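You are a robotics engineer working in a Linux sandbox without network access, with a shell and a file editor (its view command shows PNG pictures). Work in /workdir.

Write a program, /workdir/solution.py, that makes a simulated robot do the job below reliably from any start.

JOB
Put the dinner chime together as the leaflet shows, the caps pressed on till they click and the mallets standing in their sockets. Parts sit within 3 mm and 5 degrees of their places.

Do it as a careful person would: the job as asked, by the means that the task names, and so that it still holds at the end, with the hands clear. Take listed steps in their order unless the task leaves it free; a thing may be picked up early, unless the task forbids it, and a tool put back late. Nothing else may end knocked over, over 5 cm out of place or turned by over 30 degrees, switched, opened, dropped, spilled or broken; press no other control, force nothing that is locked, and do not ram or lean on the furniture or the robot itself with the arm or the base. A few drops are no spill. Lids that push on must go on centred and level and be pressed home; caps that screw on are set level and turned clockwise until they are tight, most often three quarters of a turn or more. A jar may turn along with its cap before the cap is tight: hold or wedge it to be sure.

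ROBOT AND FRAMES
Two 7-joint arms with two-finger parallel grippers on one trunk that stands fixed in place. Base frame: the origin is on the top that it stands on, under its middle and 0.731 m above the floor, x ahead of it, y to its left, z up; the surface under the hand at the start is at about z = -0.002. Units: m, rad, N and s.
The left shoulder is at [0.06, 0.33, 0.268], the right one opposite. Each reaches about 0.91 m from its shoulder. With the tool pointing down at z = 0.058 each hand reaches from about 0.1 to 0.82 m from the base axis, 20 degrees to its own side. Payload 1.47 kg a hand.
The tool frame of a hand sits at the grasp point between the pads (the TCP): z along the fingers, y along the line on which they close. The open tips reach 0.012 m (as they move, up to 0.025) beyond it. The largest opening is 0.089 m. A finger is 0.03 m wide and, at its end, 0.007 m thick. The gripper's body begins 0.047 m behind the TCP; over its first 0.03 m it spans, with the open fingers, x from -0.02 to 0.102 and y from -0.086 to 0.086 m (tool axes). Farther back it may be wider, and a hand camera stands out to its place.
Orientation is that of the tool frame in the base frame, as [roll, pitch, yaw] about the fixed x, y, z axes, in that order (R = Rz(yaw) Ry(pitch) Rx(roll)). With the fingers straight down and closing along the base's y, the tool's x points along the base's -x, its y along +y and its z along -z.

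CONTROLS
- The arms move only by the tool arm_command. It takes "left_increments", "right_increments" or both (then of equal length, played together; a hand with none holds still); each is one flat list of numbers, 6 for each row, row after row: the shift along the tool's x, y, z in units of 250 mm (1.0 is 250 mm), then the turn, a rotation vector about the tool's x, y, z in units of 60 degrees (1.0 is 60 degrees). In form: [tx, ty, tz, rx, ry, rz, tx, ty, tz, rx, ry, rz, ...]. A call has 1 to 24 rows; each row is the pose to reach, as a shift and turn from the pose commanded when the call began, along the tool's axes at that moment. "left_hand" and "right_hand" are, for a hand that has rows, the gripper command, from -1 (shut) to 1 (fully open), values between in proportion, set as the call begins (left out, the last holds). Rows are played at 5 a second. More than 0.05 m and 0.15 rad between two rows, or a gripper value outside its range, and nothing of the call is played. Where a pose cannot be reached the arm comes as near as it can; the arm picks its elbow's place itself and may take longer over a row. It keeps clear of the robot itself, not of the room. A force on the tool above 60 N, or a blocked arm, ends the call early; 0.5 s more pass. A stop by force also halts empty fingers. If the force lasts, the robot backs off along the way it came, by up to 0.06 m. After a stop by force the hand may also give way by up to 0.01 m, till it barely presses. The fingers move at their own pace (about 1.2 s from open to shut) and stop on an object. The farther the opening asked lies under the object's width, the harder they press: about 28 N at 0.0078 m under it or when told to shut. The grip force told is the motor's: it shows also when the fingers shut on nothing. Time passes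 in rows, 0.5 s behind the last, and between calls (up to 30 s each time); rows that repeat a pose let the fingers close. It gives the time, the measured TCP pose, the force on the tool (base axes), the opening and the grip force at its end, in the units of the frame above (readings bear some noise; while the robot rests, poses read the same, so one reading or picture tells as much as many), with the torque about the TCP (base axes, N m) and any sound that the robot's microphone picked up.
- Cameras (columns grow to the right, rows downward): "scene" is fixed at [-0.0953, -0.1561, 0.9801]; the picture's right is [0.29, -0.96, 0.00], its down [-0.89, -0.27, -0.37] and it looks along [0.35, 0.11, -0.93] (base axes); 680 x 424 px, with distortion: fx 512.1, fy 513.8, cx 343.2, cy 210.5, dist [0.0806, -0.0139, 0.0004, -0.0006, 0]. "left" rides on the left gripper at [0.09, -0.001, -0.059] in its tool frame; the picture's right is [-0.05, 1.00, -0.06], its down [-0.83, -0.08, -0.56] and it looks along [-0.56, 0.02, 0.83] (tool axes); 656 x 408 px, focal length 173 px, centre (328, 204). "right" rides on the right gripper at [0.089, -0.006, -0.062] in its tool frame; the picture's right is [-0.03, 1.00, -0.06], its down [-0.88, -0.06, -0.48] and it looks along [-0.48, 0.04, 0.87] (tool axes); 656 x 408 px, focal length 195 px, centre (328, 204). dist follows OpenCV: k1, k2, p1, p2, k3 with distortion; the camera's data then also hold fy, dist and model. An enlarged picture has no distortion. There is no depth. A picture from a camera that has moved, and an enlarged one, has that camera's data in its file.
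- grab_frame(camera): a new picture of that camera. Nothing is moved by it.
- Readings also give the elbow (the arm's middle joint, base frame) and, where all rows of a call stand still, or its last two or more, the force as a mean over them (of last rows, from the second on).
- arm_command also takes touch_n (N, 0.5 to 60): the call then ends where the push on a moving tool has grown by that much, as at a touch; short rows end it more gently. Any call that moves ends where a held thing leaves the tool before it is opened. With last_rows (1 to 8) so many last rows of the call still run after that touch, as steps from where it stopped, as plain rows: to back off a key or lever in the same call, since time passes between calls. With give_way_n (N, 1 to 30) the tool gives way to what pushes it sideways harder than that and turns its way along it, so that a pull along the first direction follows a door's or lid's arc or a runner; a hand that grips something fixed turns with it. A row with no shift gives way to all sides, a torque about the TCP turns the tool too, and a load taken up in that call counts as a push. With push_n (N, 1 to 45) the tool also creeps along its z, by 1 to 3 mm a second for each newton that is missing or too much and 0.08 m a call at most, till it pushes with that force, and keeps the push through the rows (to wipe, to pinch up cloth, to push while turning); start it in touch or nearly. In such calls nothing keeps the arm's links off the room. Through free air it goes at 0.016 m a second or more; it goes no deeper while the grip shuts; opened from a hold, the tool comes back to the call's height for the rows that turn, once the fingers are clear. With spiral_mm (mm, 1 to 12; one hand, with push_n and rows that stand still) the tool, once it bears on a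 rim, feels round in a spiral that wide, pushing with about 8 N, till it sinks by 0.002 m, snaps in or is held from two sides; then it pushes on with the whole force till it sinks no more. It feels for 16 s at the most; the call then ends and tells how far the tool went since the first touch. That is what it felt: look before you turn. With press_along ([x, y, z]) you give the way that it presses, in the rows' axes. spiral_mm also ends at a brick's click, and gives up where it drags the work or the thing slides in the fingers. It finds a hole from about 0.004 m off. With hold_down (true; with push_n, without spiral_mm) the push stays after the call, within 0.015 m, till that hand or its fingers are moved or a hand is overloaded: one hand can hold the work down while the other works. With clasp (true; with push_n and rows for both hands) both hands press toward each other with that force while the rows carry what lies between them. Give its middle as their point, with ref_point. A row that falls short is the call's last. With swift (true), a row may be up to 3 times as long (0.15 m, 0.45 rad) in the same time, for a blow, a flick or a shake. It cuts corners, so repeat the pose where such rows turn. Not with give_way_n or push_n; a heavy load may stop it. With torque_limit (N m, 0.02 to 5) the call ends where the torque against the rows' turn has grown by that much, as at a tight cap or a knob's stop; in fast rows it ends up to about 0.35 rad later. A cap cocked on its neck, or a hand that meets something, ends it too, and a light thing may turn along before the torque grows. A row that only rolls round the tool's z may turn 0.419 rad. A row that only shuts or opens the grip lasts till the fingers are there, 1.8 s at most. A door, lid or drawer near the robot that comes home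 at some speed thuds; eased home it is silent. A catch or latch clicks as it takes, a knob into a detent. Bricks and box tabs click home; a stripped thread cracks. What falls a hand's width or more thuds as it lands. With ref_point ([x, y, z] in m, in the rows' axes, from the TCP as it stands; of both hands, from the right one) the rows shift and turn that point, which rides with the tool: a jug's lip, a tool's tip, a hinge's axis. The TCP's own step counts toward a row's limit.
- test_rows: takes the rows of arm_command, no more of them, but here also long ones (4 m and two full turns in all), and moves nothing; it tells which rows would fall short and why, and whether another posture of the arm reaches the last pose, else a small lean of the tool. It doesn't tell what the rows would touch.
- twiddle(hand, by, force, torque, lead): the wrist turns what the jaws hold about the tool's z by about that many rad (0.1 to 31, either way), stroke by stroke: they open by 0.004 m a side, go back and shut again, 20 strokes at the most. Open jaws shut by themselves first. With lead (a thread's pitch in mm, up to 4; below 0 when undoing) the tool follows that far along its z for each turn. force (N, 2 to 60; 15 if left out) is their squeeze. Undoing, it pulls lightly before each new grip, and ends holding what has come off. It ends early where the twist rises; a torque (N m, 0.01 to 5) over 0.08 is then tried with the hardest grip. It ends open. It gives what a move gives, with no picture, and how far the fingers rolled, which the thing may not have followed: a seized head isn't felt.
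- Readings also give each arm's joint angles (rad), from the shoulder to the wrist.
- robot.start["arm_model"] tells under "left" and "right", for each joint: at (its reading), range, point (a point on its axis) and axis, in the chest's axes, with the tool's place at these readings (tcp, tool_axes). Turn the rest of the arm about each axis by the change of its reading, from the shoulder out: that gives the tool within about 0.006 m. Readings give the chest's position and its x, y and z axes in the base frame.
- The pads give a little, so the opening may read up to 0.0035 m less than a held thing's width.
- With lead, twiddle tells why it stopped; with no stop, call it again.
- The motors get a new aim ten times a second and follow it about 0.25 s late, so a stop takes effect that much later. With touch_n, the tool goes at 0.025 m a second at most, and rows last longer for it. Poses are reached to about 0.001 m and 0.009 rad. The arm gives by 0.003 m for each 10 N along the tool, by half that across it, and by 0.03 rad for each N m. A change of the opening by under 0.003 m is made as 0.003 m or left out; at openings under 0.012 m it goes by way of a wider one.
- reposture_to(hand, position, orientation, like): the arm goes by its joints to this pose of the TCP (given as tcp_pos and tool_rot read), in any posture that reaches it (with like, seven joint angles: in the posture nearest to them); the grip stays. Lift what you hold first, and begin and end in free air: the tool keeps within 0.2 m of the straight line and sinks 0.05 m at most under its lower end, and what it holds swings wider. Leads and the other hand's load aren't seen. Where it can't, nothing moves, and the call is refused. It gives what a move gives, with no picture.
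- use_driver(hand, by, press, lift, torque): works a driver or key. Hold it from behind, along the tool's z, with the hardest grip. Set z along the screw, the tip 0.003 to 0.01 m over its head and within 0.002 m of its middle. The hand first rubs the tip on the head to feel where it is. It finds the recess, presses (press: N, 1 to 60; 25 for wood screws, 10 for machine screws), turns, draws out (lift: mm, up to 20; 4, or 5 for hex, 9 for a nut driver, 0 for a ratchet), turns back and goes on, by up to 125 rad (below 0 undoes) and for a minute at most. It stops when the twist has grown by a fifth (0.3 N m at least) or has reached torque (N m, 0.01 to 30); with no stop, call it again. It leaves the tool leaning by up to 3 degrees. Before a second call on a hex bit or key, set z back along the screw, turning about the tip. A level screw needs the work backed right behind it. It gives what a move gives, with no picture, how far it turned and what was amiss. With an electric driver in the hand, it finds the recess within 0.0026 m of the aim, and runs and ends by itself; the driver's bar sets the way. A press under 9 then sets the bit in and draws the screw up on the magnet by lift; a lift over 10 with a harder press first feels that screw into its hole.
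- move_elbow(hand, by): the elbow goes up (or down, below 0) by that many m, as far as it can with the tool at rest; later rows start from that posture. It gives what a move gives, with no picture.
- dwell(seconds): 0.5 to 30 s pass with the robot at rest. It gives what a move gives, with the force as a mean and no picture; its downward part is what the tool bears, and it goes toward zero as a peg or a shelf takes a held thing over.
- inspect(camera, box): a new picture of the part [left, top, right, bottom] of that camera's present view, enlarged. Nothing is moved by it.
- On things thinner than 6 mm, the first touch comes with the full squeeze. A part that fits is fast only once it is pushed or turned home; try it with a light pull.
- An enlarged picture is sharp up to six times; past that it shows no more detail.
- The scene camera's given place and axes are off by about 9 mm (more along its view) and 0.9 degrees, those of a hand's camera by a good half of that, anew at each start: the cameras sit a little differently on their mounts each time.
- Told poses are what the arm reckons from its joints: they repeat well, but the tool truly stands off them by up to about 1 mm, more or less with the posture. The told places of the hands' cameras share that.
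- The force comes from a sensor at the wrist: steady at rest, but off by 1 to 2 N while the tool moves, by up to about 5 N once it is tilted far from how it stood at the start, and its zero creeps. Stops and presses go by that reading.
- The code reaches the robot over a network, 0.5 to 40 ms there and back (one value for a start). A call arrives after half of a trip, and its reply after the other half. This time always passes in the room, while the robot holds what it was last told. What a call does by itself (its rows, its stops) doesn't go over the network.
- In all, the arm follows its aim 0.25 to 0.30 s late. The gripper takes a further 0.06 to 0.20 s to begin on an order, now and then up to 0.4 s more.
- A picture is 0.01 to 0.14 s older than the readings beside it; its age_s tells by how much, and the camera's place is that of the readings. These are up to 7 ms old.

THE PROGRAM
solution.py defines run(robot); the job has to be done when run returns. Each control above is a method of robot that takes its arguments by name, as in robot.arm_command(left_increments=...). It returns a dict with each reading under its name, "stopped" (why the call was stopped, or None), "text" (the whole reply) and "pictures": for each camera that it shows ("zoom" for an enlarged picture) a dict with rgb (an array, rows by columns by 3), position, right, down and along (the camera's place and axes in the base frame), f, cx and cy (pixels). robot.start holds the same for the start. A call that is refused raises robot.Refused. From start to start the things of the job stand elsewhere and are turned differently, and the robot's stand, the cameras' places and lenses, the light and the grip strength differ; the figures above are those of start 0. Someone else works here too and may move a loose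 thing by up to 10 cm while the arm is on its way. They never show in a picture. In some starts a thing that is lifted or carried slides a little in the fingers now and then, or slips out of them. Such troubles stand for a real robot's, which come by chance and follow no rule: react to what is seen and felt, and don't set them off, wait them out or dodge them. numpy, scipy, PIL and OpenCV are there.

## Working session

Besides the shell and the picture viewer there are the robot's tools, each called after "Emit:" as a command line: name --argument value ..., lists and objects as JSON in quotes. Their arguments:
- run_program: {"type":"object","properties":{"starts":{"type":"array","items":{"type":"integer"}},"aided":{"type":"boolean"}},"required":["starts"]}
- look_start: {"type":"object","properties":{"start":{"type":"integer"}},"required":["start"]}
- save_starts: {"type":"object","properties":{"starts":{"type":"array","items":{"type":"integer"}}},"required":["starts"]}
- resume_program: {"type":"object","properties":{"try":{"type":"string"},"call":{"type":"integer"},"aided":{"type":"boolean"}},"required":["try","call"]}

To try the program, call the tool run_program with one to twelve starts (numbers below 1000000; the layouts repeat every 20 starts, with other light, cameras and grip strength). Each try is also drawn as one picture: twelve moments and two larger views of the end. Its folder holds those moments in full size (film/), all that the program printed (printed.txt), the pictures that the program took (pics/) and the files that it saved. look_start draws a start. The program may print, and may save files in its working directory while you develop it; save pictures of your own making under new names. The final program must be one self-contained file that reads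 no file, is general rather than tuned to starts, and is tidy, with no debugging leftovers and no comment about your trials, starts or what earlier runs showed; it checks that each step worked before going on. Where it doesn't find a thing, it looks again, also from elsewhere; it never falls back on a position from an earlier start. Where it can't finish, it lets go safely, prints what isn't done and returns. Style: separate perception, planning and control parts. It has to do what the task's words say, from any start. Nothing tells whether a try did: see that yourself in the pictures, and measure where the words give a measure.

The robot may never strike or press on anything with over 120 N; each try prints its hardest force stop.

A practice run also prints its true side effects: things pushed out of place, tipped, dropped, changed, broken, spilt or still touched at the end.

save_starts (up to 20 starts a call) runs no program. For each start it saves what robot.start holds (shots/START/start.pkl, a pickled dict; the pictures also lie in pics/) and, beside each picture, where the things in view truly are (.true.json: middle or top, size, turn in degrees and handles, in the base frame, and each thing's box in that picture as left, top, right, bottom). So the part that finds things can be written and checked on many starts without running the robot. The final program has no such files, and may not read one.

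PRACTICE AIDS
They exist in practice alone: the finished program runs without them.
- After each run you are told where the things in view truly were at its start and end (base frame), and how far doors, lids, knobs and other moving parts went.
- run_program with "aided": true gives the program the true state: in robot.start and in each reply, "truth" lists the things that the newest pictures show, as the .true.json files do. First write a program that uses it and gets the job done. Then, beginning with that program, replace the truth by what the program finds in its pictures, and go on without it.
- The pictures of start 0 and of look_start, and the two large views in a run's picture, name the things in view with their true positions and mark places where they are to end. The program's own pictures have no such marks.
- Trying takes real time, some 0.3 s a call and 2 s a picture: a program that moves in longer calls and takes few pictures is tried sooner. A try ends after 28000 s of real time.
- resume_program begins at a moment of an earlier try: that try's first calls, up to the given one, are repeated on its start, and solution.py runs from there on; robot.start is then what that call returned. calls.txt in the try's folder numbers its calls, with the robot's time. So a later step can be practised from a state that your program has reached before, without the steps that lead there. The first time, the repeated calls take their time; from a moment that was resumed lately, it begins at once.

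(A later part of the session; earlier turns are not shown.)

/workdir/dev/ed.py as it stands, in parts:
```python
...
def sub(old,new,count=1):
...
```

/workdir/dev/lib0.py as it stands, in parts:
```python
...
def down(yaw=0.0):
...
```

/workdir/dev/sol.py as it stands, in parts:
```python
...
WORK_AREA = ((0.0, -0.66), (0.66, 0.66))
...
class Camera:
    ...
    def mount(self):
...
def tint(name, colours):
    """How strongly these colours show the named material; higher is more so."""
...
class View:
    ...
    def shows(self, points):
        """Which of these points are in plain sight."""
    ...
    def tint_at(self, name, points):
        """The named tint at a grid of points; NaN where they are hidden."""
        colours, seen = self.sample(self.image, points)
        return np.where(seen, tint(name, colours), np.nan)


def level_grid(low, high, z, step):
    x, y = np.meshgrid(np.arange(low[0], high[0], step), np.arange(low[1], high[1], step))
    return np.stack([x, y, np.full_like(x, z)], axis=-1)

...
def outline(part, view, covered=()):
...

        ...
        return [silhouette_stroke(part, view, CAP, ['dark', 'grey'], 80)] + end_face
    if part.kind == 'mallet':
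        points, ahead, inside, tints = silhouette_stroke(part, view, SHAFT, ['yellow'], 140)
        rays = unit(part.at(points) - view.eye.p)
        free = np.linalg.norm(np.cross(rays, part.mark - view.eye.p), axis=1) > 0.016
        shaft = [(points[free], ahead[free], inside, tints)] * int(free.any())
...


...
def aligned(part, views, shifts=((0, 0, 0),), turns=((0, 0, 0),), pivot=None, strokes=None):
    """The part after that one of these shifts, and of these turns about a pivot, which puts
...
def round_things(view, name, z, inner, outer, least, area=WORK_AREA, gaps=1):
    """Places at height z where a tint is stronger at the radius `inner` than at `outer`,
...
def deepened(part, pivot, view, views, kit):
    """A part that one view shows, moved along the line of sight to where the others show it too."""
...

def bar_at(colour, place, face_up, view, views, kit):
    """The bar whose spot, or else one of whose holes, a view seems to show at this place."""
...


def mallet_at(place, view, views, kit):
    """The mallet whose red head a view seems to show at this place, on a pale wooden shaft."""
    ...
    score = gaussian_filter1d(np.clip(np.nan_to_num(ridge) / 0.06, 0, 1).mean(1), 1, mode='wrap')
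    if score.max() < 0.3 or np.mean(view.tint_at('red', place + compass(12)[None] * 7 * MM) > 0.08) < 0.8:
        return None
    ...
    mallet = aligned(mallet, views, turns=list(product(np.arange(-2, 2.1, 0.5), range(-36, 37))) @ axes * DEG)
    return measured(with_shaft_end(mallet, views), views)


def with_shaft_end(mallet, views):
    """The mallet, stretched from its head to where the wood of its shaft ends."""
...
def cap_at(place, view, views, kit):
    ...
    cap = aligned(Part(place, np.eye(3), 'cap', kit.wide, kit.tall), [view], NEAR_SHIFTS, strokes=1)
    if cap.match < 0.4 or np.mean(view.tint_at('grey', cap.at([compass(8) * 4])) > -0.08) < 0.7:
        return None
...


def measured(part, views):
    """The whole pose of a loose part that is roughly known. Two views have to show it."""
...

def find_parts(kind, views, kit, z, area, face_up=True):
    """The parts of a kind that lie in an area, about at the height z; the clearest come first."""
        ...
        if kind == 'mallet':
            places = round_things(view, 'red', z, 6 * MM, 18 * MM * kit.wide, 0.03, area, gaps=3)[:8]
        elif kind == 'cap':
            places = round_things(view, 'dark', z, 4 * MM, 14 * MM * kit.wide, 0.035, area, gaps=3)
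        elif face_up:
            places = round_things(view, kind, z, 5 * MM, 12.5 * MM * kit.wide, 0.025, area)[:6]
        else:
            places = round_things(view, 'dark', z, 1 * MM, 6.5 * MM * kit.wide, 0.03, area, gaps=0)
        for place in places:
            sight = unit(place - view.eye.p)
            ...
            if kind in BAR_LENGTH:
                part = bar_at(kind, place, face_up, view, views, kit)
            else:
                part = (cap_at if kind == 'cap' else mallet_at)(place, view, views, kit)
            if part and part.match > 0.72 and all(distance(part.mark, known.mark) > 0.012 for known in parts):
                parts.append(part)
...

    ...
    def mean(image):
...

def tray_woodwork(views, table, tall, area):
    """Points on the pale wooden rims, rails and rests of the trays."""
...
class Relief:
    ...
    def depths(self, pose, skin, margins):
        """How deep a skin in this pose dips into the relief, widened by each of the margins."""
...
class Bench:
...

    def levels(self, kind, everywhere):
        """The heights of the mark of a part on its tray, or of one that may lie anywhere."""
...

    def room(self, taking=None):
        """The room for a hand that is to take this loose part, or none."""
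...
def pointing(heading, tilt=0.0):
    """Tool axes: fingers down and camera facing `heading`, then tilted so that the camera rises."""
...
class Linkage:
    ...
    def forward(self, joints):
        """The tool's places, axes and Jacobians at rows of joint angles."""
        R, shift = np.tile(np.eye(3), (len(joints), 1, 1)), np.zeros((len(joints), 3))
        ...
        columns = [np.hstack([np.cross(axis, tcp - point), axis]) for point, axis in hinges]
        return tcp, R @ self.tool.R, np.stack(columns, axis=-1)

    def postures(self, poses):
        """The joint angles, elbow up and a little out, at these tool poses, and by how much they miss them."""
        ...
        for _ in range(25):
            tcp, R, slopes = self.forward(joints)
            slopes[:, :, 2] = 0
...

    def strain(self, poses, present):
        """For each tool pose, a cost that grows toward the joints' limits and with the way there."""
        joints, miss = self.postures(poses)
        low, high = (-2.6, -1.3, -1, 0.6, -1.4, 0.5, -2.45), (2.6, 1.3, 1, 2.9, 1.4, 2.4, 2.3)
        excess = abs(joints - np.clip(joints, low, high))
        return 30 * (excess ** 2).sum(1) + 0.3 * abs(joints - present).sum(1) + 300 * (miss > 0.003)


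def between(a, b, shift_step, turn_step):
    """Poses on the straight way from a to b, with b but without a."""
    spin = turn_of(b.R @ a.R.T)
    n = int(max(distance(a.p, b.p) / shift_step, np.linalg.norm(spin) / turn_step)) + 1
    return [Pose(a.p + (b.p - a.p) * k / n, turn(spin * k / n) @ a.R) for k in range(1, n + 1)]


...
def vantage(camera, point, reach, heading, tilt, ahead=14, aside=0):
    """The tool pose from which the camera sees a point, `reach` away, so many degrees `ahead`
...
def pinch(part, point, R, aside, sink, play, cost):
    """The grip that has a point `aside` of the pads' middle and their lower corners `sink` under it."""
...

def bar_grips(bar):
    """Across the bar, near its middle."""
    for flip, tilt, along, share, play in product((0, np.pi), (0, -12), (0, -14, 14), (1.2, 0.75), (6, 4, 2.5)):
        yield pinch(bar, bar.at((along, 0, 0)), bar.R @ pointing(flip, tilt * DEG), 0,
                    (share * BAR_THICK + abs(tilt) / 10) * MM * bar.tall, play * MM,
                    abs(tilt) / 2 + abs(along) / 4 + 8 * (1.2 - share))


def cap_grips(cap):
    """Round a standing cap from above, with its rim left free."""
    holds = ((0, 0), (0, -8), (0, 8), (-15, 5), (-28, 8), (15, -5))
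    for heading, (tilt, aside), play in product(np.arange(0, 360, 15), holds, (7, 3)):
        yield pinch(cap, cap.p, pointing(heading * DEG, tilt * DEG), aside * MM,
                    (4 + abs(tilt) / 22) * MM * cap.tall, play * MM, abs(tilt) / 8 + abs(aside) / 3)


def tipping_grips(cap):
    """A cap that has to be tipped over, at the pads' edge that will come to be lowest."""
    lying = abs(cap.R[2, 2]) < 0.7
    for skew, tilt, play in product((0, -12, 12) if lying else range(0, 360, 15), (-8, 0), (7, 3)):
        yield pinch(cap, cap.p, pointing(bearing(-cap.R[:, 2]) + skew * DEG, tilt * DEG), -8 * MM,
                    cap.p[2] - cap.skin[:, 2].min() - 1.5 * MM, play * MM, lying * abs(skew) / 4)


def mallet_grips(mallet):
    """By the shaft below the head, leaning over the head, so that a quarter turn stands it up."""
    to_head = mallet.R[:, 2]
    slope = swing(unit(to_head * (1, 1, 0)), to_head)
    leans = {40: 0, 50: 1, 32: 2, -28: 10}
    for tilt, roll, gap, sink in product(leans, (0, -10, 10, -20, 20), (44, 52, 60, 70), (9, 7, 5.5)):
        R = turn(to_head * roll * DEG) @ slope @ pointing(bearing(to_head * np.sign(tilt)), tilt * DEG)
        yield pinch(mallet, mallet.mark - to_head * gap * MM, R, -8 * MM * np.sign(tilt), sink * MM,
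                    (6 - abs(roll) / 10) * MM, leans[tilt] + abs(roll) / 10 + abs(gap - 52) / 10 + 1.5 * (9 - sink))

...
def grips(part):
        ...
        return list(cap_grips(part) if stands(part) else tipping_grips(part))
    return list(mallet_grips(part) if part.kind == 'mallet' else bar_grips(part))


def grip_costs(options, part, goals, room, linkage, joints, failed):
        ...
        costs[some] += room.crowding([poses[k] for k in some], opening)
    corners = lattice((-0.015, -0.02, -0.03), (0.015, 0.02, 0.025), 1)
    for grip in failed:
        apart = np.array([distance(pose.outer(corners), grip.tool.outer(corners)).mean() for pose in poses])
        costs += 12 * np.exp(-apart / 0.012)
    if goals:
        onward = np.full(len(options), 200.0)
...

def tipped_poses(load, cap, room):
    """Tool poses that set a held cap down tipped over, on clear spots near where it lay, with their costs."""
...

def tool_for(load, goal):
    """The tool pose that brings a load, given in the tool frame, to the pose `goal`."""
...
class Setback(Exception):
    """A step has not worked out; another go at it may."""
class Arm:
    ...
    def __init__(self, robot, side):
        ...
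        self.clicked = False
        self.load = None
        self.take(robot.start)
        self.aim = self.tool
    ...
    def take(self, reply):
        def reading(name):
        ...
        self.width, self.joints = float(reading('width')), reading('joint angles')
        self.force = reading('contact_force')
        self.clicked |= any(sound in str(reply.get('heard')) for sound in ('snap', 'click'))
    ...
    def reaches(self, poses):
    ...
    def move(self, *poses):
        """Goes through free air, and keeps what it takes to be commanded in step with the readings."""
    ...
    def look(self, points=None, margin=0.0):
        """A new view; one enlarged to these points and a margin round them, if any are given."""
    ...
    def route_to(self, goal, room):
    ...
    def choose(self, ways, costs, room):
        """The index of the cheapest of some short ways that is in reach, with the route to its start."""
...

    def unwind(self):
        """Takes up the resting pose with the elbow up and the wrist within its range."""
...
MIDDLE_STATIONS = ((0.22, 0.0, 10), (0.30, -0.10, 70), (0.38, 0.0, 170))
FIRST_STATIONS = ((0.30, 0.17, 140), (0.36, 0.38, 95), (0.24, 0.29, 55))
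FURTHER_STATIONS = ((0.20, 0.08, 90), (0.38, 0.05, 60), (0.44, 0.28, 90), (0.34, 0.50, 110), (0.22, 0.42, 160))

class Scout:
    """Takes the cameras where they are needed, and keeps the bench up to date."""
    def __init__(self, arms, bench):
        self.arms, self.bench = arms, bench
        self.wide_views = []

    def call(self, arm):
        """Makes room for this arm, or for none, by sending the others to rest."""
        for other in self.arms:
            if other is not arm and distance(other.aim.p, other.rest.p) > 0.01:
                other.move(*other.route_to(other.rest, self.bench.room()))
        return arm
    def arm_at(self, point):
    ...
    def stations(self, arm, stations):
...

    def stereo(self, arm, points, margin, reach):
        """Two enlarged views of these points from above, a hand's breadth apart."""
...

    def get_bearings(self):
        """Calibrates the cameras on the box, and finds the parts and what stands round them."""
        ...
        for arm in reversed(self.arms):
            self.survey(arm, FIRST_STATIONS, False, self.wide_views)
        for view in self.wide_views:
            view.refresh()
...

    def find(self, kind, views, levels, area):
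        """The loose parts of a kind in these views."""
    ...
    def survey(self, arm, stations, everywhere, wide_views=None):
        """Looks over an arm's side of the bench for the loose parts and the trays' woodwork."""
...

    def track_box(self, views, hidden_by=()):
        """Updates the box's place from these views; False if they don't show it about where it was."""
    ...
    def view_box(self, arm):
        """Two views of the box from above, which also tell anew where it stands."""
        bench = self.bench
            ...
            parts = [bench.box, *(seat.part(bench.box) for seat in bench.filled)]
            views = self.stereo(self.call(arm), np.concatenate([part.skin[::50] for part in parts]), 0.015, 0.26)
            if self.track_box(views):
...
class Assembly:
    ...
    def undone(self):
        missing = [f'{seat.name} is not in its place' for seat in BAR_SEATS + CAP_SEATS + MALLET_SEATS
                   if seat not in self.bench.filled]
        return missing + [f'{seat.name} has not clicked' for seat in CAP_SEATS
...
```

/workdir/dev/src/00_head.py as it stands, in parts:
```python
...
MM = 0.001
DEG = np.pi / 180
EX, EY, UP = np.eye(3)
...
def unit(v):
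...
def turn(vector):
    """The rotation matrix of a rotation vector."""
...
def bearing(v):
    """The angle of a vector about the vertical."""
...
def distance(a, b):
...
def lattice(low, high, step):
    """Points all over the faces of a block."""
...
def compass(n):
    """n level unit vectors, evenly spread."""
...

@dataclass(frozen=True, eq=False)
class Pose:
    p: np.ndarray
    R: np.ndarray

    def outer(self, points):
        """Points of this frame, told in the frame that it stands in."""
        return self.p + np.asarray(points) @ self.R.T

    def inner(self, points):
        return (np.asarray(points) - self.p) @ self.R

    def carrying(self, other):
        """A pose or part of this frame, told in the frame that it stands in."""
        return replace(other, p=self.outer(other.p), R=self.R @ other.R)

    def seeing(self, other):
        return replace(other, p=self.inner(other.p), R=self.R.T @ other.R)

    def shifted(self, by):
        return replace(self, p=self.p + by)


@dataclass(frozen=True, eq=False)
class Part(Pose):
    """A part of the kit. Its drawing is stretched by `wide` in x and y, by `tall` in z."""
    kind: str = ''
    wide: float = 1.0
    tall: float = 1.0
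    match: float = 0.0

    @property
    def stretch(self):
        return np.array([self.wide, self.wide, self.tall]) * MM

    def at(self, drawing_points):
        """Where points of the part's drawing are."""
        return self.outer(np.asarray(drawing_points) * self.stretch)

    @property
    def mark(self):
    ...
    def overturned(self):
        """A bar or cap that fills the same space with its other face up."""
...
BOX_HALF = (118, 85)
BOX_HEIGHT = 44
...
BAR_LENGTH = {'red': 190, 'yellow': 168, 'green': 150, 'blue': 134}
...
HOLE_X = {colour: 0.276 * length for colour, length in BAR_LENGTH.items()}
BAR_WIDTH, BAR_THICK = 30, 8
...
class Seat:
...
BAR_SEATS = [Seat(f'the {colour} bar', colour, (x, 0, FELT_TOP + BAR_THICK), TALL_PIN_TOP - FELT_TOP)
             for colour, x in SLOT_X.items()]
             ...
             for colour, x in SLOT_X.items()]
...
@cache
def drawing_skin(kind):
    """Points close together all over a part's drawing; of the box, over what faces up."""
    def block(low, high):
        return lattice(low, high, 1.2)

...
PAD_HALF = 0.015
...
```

View /workdir/dev/a.png

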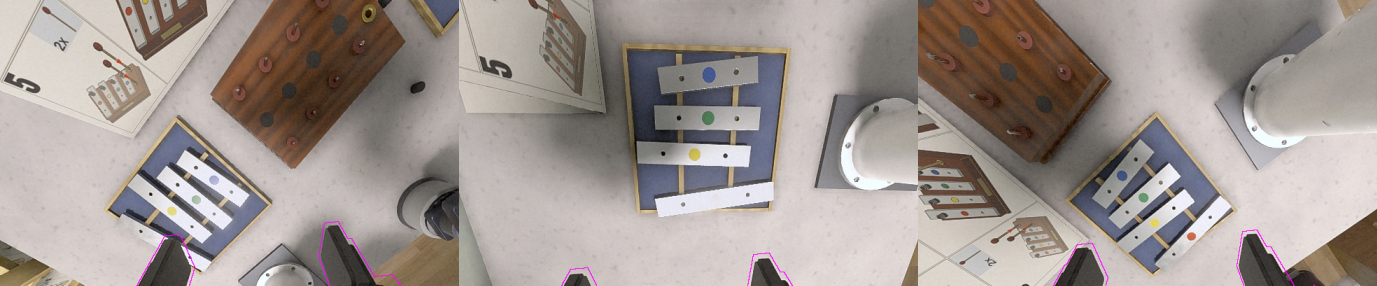

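```bash
cd /workdir/dev && cat > e1.py <<'EOF'
from ed import *
sub('''        return np.where(seen, tint(name, colours), np.nan)
''','''        return np.where(seen, tint(name, colours), np.nan)

    def tinted(self, name, centre, radius, least):
        """Whether most of a level ring shows at least so much of the named tint."""
        return np.mean(self.tint_at(name, centre + radius * compass(12)[None]) > least) > 0.7
''')
block("def bar_at(","def mallet_at",'''def bar_at(colour, place, by_hole, view, views, kit):
    """The bar whose spot, or one of whose holes, a view seems to show at this place."""
    if not (view.tinted('grey', place, (7 if by_hole else 12) * MM, -0.09)
            and (by_hole or view.tinted(colour, place, 4 * MM, 0.02))):
        return None
    bar = Part(place, np.eye(3), colour, kit.wide, kit.tall)
    bar, anchor = (bar.overturned(), (HOLE_X[colour], 0, -BAR_THICK)) if by_hole else (bar, (0, 0, 0))
    bar = deepened(bar.shifted(place - bar.at(anchor)), place, view, views, kit)
    if bar.match < 0.4:
        return None
    angles = list(product(np.arange(0, 360 if by_hole else 180, 1.5), np.arange(-30, 31, 6)))
    bar = aligned(bar, views, turns=Rotation.from_euler('ZY', angles, True).as_rotvec(), pivot=bar.at(anchor))
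    bar = aligned(bar, views, turns=np.arange(-36, 37, 6)[:, None] * DEG * bar.R[:, 0], pivot=bar.at(anchor))
    bar = measured(bar, views)
    if by_hole and any(other.tinted(colour, bar.overturned().p, 4 * MM, 0.05) for other in views):
        return bar.overturned()
    return bar


''')
sub("np.mean(view.tint_at('red', place + compass(12)[None] * 7 * MM) > 0.08) < 0.8:","not view.tinted('red', place, 7 * MM, 0.08):")
sub('''    return measured(with_shaft_end(mallet, views), views)
''','''    mallet = measured(with_shaft_end(mallet, views), views)
    return mallet if sum(other.tinted('red', mallet.mark, 8 * MM, 0.08) for other in views) > 1 else None
''')
sub("np.mean(view.tint_at('grey', cap.at([compass(8) * 4])) > -0.08) < 0.7:","not view.tinted('grey', cap.p, 4 * MM, -0.08):")
sub("area, face_up=True):","area, by_holes=False):")
sub('''        elif face_up:
            places = round_things(view, kind, z, 5 * MM, 12.5 * MM * kit.wide, 0.025, area)[:6]
        else:
            places = round_things(view, 'dark', z, 1 * MM, 6.5 * MM * kit.wide, 0.03, area, gaps=0)
''','''        elif by_holes:
            places = round_things(view, 'dark', z, 1 * MM, 6.5 * MM * kit.wide, 0.03, area, gaps=0)
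        else:
            places = round_things(view, kind, z, 5 * MM, 12.5 * MM * kit.wide, 0.025, area)
''')
sub("bar_at(kind, place, face_up,","bar_at(kind, place, by_holes,")
sub("part.match > 0.72 and","part.match > 0.78 and")
sub("area, gaps=3)[:8]","area, gaps=3)")

# ---- obstacles
block("def tray_woodwork(",None,'''def tray_woodwork(views, area, box, parts):
    """Points on the pale wooden rims and rails of the trays, and on the taller rests beside mallets."""
    def near(points, part, margin):
        return np.isfinite(cKDTree(part.skin[:, :2]).query(points[:, :2], distance_upper_bound=margin)[0])

    def layer(height):
        grid = level_grid(*area, box.at((0, 0, height - BOX_HEIGHT))[2], 1.4 * MM)
        pale = np.array([view.tint_at('yellow', grid) for view in views])
        return grid[((pale > 0.05).sum(0) >= 2) & ~(pale < 0.04).any(0)]

    rests = layer(20)
    wood = np.concatenate([layer(12.5)] + [rests[near(rests, part, 0.04)] for part in parts if part.kind == 'mallet'])
    for part in (box, *parts):
        wood = wood[~near(wood, part, {'box': 0.015, 'mallet': 4 * MM}.get(part.kind, 1 * MM))]
    return wood


''')

# ---- planning
block("    def levels(self","    def room(","")
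sub('''        """The tool's places, axes and Jacobians at rows of joint angles."""''','''        """The tool's places, axes and Jacobians, and the wrist's places, at rows of joint angles."""''')
sub("return tcp, R @ self.tool.R, np.stack(columns, axis=-1)","return tcp, R @ self.tool.R, np.stack(columns, axis=-1), hinges[5][0]")
sub("tcp, R, slopes = self.forward(joints)","tcp, R, slopes, _ = self.forward(joints)")
block("    def strain(","def between",'''    def strain(self, poses, present):
        """For each tool pose, a cost that grows with the way there, toward the joints' limits,
        and as the wrist leaves the space over the bench or nears the trunk or the other arm."""
        joints, miss = self.postures(poses)
        low, high = (-2.6, -1.3, -1, 0.6, -1.4, 0.5, -2.45), (2.6, 1.3, 1, 2.9, 1.4, 2.4, 2.3)
        excess = abs(joints - np.clip(joints, low, high))
        wrist = self.forward(joints)[3][:, :2]
        trespass = np.maximum(0, [abs(wrist[:, 1]) - 0.48, wrist[:, 0] - 0.55, 0.16 - distance(wrist, 0),
                                  0.24 - distance(wrist, self.shoulder[:2] * (1, -1))])
        return (0.3 * abs(joints - present).sum(1) + 30 * (excess ** 2).sum(1)
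                + ((trespass / 0.012) ** 2).sum(0) + 300 * (miss > 0.003))


''')
block("def bar_grips(","def mallet_grips",'''def bar_grips(bar):
    """Across the bar, best near its middle."""
    end = BAR_LENGTH[bar.kind] / 2
    places = np.outer((1, -1), (14, 30, end - 22, end - 2)).ravel()
    for flip, tilt, along, share, play in product((0, np.pi), (0, -12, 15), (0, *places), (1.2, 0.75, 0.5), (6, 4, 2.5)):
        yield pinch(bar, bar.at((along, 0, 0)), bar.R @ pointing(flip, tilt * DEG), 0,
                    (share * BAR_THICK + abs(tilt) / 10) * MM * bar.tall, play * MM,
                    abs(tilt) / 2 + abs(along) / 4 + 20 * (1.2 - share) ** 2)


def cap_grips(cap):
    """Round a standing cap from above, with its rim left free."""
    holds = ((0, 0), (0, -8), (0, 8), (0, -12), (0, 12), (-15, 5), (-15, -11), (-28, 8), (15, -5), (15, 11))
    for heading, (tilt, aside), sink, play in product(np.arange(0, 360, 15), holds, (4, -0.5), (7, 3)):
        yield pinch(cap, cap.p, pointing(heading * DEG, tilt * DEG), aside * MM,
                    (sink + abs(tilt) / 22) * MM * cap.tall, play * MM,
                    abs(tilt) / 8 + aside ** 2 / 20 + 2 * (4 - sink))


def tipping_grips(cap):
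    """A cap that has to be tipped over, at the pads' edge that will come to be lowest.

    Taken by its end faces, a lying cap can at least be brought to a clear spot.
    """
    lying = abs(cap.R[2, 2]) < 0.7
    skews = (0, -12, 12, -90, 90) if lying else range(0, 360, 15)
    for skew, tilt, aside, spare, play in product(skews, (-8, 0), (-8, -12), (1.5, 5), (7, 3)):
        yield pinch(cap, cap.p, pointing(bearing(-cap.R[:, 2]) + skew * DEG, tilt * DEG), aside * MM,
                    cap.p[2] - cap.skin[:, 2].min() - spare * MM, play * MM,
                    lying * abs(skew) / 4 + spare - aside - 9.5)


''')
sub("leans = {40: 0, 50: 1, 32: 2, -28: 10}","leans = {40: 0, 50: 1, 32: 2, -28: 10, -15: 15}")
sub("(44, 52, 60, 70), (9, 7, 5.5))","(36, 44, 52, 60, 70), (9, 7, 5.5))")
sub('''    return list(mallet_grips(part) if part.kind == 'mallet' else bar_grips(part))
''','''    if part.kind == 'mallet':
        return list(mallet_grips(part))
    return list(bar_grips(part if part.R[2, 2] > 0 else part.overturned()))
''')
sub('''def tipped_poses(''','''@dataclass(frozen=True, eq=False)
class Nudge:
    """A stroke of the shut fingers, which either press on a part and drag it, or push it from behind."""
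    tool: Pose
    shift: np.ndarray
    pressing: bool


def freeing_shifts(part, box, room):
    """Level shifts that a part has room for, the best first, each with a cost for how hard it then is to grip."""
    options = sorted(grips(part), key=lambda grip: grip.cost)
    tools = [grip.tool for grip in options[:len(options) // 2:len(options) // 80 + 1]]
    middle, skin = part.skin.mean(0), part.inner(part.skin[::7])

    def on_box(point, inset):
        return (abs(box.inner(point) / box.stretch)[:2] < np.subtract(BOX_HALF, inset)).all()

    def caught(shift):
        return max(0, *(relief.depths(part.shifted(shift), skin, [0])[0]
                        for relief in (room.fine, room.rough, room.posts)))

    lengthwise = {'cap': box.R[:, 0], 'mallet': part.R[:, 2]}.get(part.kind, part.R[:, 0])
    shifts = []
    for way in compass(12) @ turn(UP * bearing(lengthwise)).T:
        hindrance = 0
        for length in (8, 16, 25, 35, 50, 65, 80, 100):
            shift = way * length * MM
            hindrance = max(hindrance, caught(shift) - caught(0) - 1.5 * MM)
            if hindrance > 6 * MM:
                break
            falls = on_box(middle, 0) and not on_box(middle + shift, 4 if part.kind == 'cap' else 20)
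            crowding = room.crowding([tool.shifted(shift) for tool in tools], part.girth + 0.012)
            shifts.append((shift, np.sort(crowding)[:4].mean() + length / 5 + 40 * falls + 15 * hindrance / MM))
    return sorted(shifts, key=lambda option: option[1])


def nudges(part, box, room):
    """Strokes that bring a part to where the fingers have room to grip it, and their costs."""
    skin, middle, tips = part.skin, part.skin.mean(0), UP * finger_reach(0)
    options, costs = [], []
    for (shift, cost), heading in product(freeing_shifts(part, box, room)[:12], np.arange(0, 360, 30) * DEG):
        way = unit(shift)
        R = pointing(bearing(way) + heading)
        along, across = (skin - middle) @ way, (skin - middle) @ np.cross(UP, way)
        behind = along[abs(across) < 7 * MM].min() - abs(way @ R) @ (PAD_HALF, 7 * MM, 0) - 3 * MM
        starts = [(middle + way * behind - 1.5 * MM * UP, False)] * int(abs(np.sin(2 * heading)) < 0.1)
        for place in (middle, middle + 8 * MM * way) * (part.kind != 'cap'):
            top = skin[distance(skin[:, :2], place[:2]) < 0.012, 2].max()
            starts.append((np.append(place[:2], top), True))
        for place, pressing in starts:
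            nudge = Nudge(Pose(place + tips, R), shift + 3 * MM * way * (not pressing), pressing)
            path = [nudge.tool.shifted(share * nudge.shift) for share in np.linspace(0, 1, 5)]
            options.append(nudge)
            costs.append(cost + room.crowding(path, 0).max() + 5 * (not pressing))
    return options, np.array(costs)


def likeness(poses, others):
    """For each tool pose, how many of the others it is much like."""
    corners = lattice((-0.015, -0.02, -0.03), (0.015, 0.02, 0.025), 1)
    apart = [[distance(pose.outer(corners), other.outer(corners)).mean() for other in others] for pose in poses]
    return np.exp(np.reshape(apart, (len(poses), len(others))) / -0.012).sum(1)


def tipped_poses(''')
block("    corners = lattice((-0.015, -0.02, -0.03), (0.015, 0.02, 0.025), 1)\n    for grip in failed","    if goals:","    costs += 20 * likeness(poses, failed)\n")
sub('''def tool_for(''','''def retreat(tool, part):
    """The poses by which the hand leaves a part that it has put down."""
    return [tool.shifted(-tool.R[:, 2] * way) for way in (0.012, 0.07 if part.kind == 'mallet' else 0.03)]


def tool_for(''')

# ---- control
sub('''        self.load = None
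        self.take(robot.start)''','''        self.load = self.pinch = None
        self.take(robot.start)''')
sub("self.force = reading('contact_force')","self.force, self.elbow = reading('contact_force'), reading('elbow')")
sub('''    def unwind(self):''','''    def raise_elbow(self):
        """Brings the elbow back up if it has sagged toward what may stand beside the bench."""
        if self.elbow[2] < self.linkage.shoulder[2] + 0.18 and abs(self.joints[2]) > 0.5:
            self.take(self.robot.move_elbow(hand=self.side, by=0.2))

    def retire(self, room):
        way = self.route_to(self.rest, room)
        if self.reaches(way):
            self.move(*way)
        else:
            self.move(way[0])
            self.unwind()
        self.raise_elbow()

    def unwind(self):''')
sub("other.move(*other.route_to(other.rest, self.bench.room()))","other.retire(self.bench.room())")
block("FIRST_STATIONS = (","class Scout",'''SIDE_STATIONS = ((0.30, 0.17, 140), (0.36, 0.38, 95), (0.24, 0.29, 55))
# The middles of the patches in which a missing part is sought.
SEARCH_PLACES = np.array([(x, y, 0) for x in (0.34, 0.18) for y in (0.36, 0.12, -0.12, -0.36)])


''')
block("    def stereo(","    def get_bearings",'''    def views_of(self, arm, points, margin, reach):
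        """Three enlarged views of these points from above, a hand's breadth apart."""
        room, middle = self.bench.room(), (points.min(0) + points.max(0)) / 2
        ways, costs = [], []
        for heading, tilt, more in product(range(0, 360, 20), (14, 0, -20), (0, 0.06)):
            pose = vantage(arm.camera, middle, reach + more, heading, tilt, 12)
            corners = np.array([(0, 0.3, 0), (-0.35, 0, 0), (0, -0.3, 0)]) @ turn(UP * heading * DEG).T
            ways.append([pose.shifted(corner * (reach + more)) for corner in corners])
            costs.append((14 - tilt) / 8 + 40 * more)
        for poses in zip(*ways):
            costs = costs + room.crowding(poses, arm.width) + arm.linkage.strain(poses, arm.joints) / 2
        index, way_there = arm.choose(ways, costs, room)
        arm.move(*way_there)
        arm.raise_elbow()
        views = [arm.look(points, margin)]
        for pose in ways[index][1:]:
            arm.move(pose)
            views.append(arm.look(points, margin))
        return views

''')
sub('''            self.survey(arm, FIRST_STATIONS, False, self.wide_views)
''','''            self.survey(arm)
''')
block("    def find(self","    def track_box",'''    def survey(self, arm):
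        """Looks over an arm's side of the bench."""
        (near, _), (far, side) = WORK_AREA
        views = []
        for _ in self.stations(arm, SIDE_STATIONS):
            below = (arm.tool.outer(arm.camera.mount.p) * (1, 1, 0) + (0.3, 0.28 * arm.outward, 0)) / 2
            views.append(arm.look(below + 0.25 * compass(8)))
            self.wide_views.append(arm.look())
        if len(views) < 2:
            raise Setback(f'the {arm.side} arm cannot look over its side')
        area = np.column_stack([(near, far), sorted((-0.12 * arm.outward, side * arm.outward))])
        self.take_in(views, area, self.bench.table + 0.02)

    def take_in(self, views, area, z, wanted=None):
        """Notes the loose parts and the woodwork that the views show in an area, about at the height z."""
        def in_sight(points):
            inside = ((points[:, :2] > area[0]) & (points[:, :2] < area[1])).all(1)
            return inside & (sum(view.shows(points) for view in views) >= 2)

        bench, found = self.bench, []
        seated = [seat.part(bench.box) for seat in bench.filled]
        for kind in ('mallet', 'cap', *BAR_LENGTH):
            if any(seat.kind == kind and seat not in bench.filled for seat in SEATS):
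                parts = find_parts(kind, views, bench.box, z, area)
                if kind == wanted and kind in BAR_LENGTH and not parts:
                    parts = find_parts(kind, views, bench.box, z, area, by_holes=True)
                if kind == 'mallet' and parts and not wanted:
                    bench.box = replace(bench.box, tall=parts[0].tall)
                found += [part for part in parts if all(distance(part.mark, s.mark) > 0.01 or s.kind != kind
                                                        for s in seated)]
        bench.loose = found + [part for part in bench.loose if not in_sight(part.mark + 0.02 * compass(4)).all()
                               and all(distance(part.mark, other.mark) > 0.012 for other in found)]
        bench.woodwork = np.concatenate([bench.woodwork[~in_sight(bench.woodwork)],
                                         tray_woodwork(views, area, bench.box, bench.loose + seated)])

    def look_at(self, points, margin, reach, wanted):
        """Takes in all that lies round these points."""
        arm = self.arm_at(points.mean(0))
        area = np.array([points.min(0) - margin, points.max(0) + margin])[:, :2]
        self.take_in(self.views_of(arm, points, margin, reach), area, points[:, 2].mean(), wanted)

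    def examine(self, rough):
        """Measures a part from close by; None if it is no longer about where it was seen."""
        known = [part for part in self.bench.loose if part is not rough]
        try:
            self.look_at(rough.skin[::20], 0.03, 0.2, rough.kind)
        finally:
            self.bench.loose = [part for part in self.bench.loose if part is not rough]
        for part in self.bench.loose:
            if part.kind == rough.kind and part not in known and distance(part.mark, rough.mark) < 0.015:
                return part
        return None

    def locate(self, kind):
        """A loose part of this kind, freshly measured. It is sought ever farther till it is found."""
        places = []
        for round_ in range(len(SEARCH_PLACES) + 2):
            if round_:
                place = places[round_ - 1] * (1, 1, 0) + UP * (self.bench.table + 0.025)
                self.look_at(place + 0.19 * compass(8), 0, 0.31, kind)
            for _ in range(3 if round_ else 1):
                known = [part for part in self.bench.loose if part.kind == kind]
                if known and (round_ or self.lost_at is None):
                    rough = max(known, key=lambda part: part.match)
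                    self.lost_at = rough.mark
                    if part := self.examine(rough):
                        self.lost_at = None
                        return part
            if not round_:
                near = self.bench.box.p if self.lost_at is None else self.lost_at
                places = [near, *sorted(SEARCH_PLACES, key=lambda place: distance(place, near))]
        raise Setback('it is not to be found')

''')
sub('''        self.wide_views = []

    def call''','''        self.wide_views = []
        self.lost_at = None

    def call''')
sub('''        """Two views of the box''','''        """Views of the box''')
sub("self.stereo(self.call(arm)","self.views_of(self.call(arm)")
sub('''

@cache
def drawing_skin''','''SEATS = BAR_SEATS + CAP_SEATS + MALLET_SEATS


@cache
def drawing_skin''')
sub('''for seat in BAR_SEATS + CAP_SEATS + MALLET_SEATS
                   if seat not in self.bench.filled]''','''for seat in SEATS if seat not in self.bench.filled]''')
EOF
python e1.py; grep -n "SEATS = " src/00_head.py; python -c "import off"
```

```text
165:BAR_SEATS = [Seat(f'the {colour} bar', colour, (x, 0, FELT_TOP + BAR_THICK), TALL_PIN_TOP - FELT_TOP)
167:CAP_SEATS = [Seat(f'the cap of the {colour} bar', 'cap', (x, HOLE_X[colour], 23.6), 9)
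169:MALLET_SEATS = [Seat(f'the {which} mallet', 'mallet', (x, y, z - 32), 32)
171:SEATS = BAR_SEATS + CAP_SEATS + MALLET_SEATS
```

```bash
cd /workdir/dev && wc -l src/*.py && cat build.sh ed.py
```

```text
  223 src/00_head.py
  536 src/10_perception.py
   92 src/20_obstacles.py
  417 src/30_planning.py
  586 src/40_control.py
   76 src/90_debug.py
 1930 total
#!/bin/sh
# build.sh [final]
cd /workdir/dev
if [ "$1" = final ]; then cat src/[0-8]*.py > ../solution.py; else cat src/*.py > ../solution.py; fi
python -m py_compile ../solution.py && wc -l ../solution.py; rm -rf ../__pycache__
import glob
def sub(old,new,count=1):
    hits=[(f,open(f).read()) for f in sorted(glob.glob('/workdir/dev/src/*.py'))]
    hits=[(f,s) for f,s in hits if old in s]
    n=sum(s.count(old) for f,s in hits)
    assert n==count or count==0 and n, (n,old[:80])
    for f,s in hits: open(f,'w').write(s.replace(old,new))
def block(start,end,new):
    hits=[(f,open(f).read()) for f in sorted(glob.glob('/workdir/dev/src/*.py'))]
    hits=[(f,s) for f,s in hits if start in s]
    assert len(hits)==1 and hits[0][1].count(start)==1,start
    f,s=hits[0]; a=s.index(start); b=s.index(end,a+len(start)) if end else len(s)
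    open(f,'w').write(s[:a]+new+s[b:])
```

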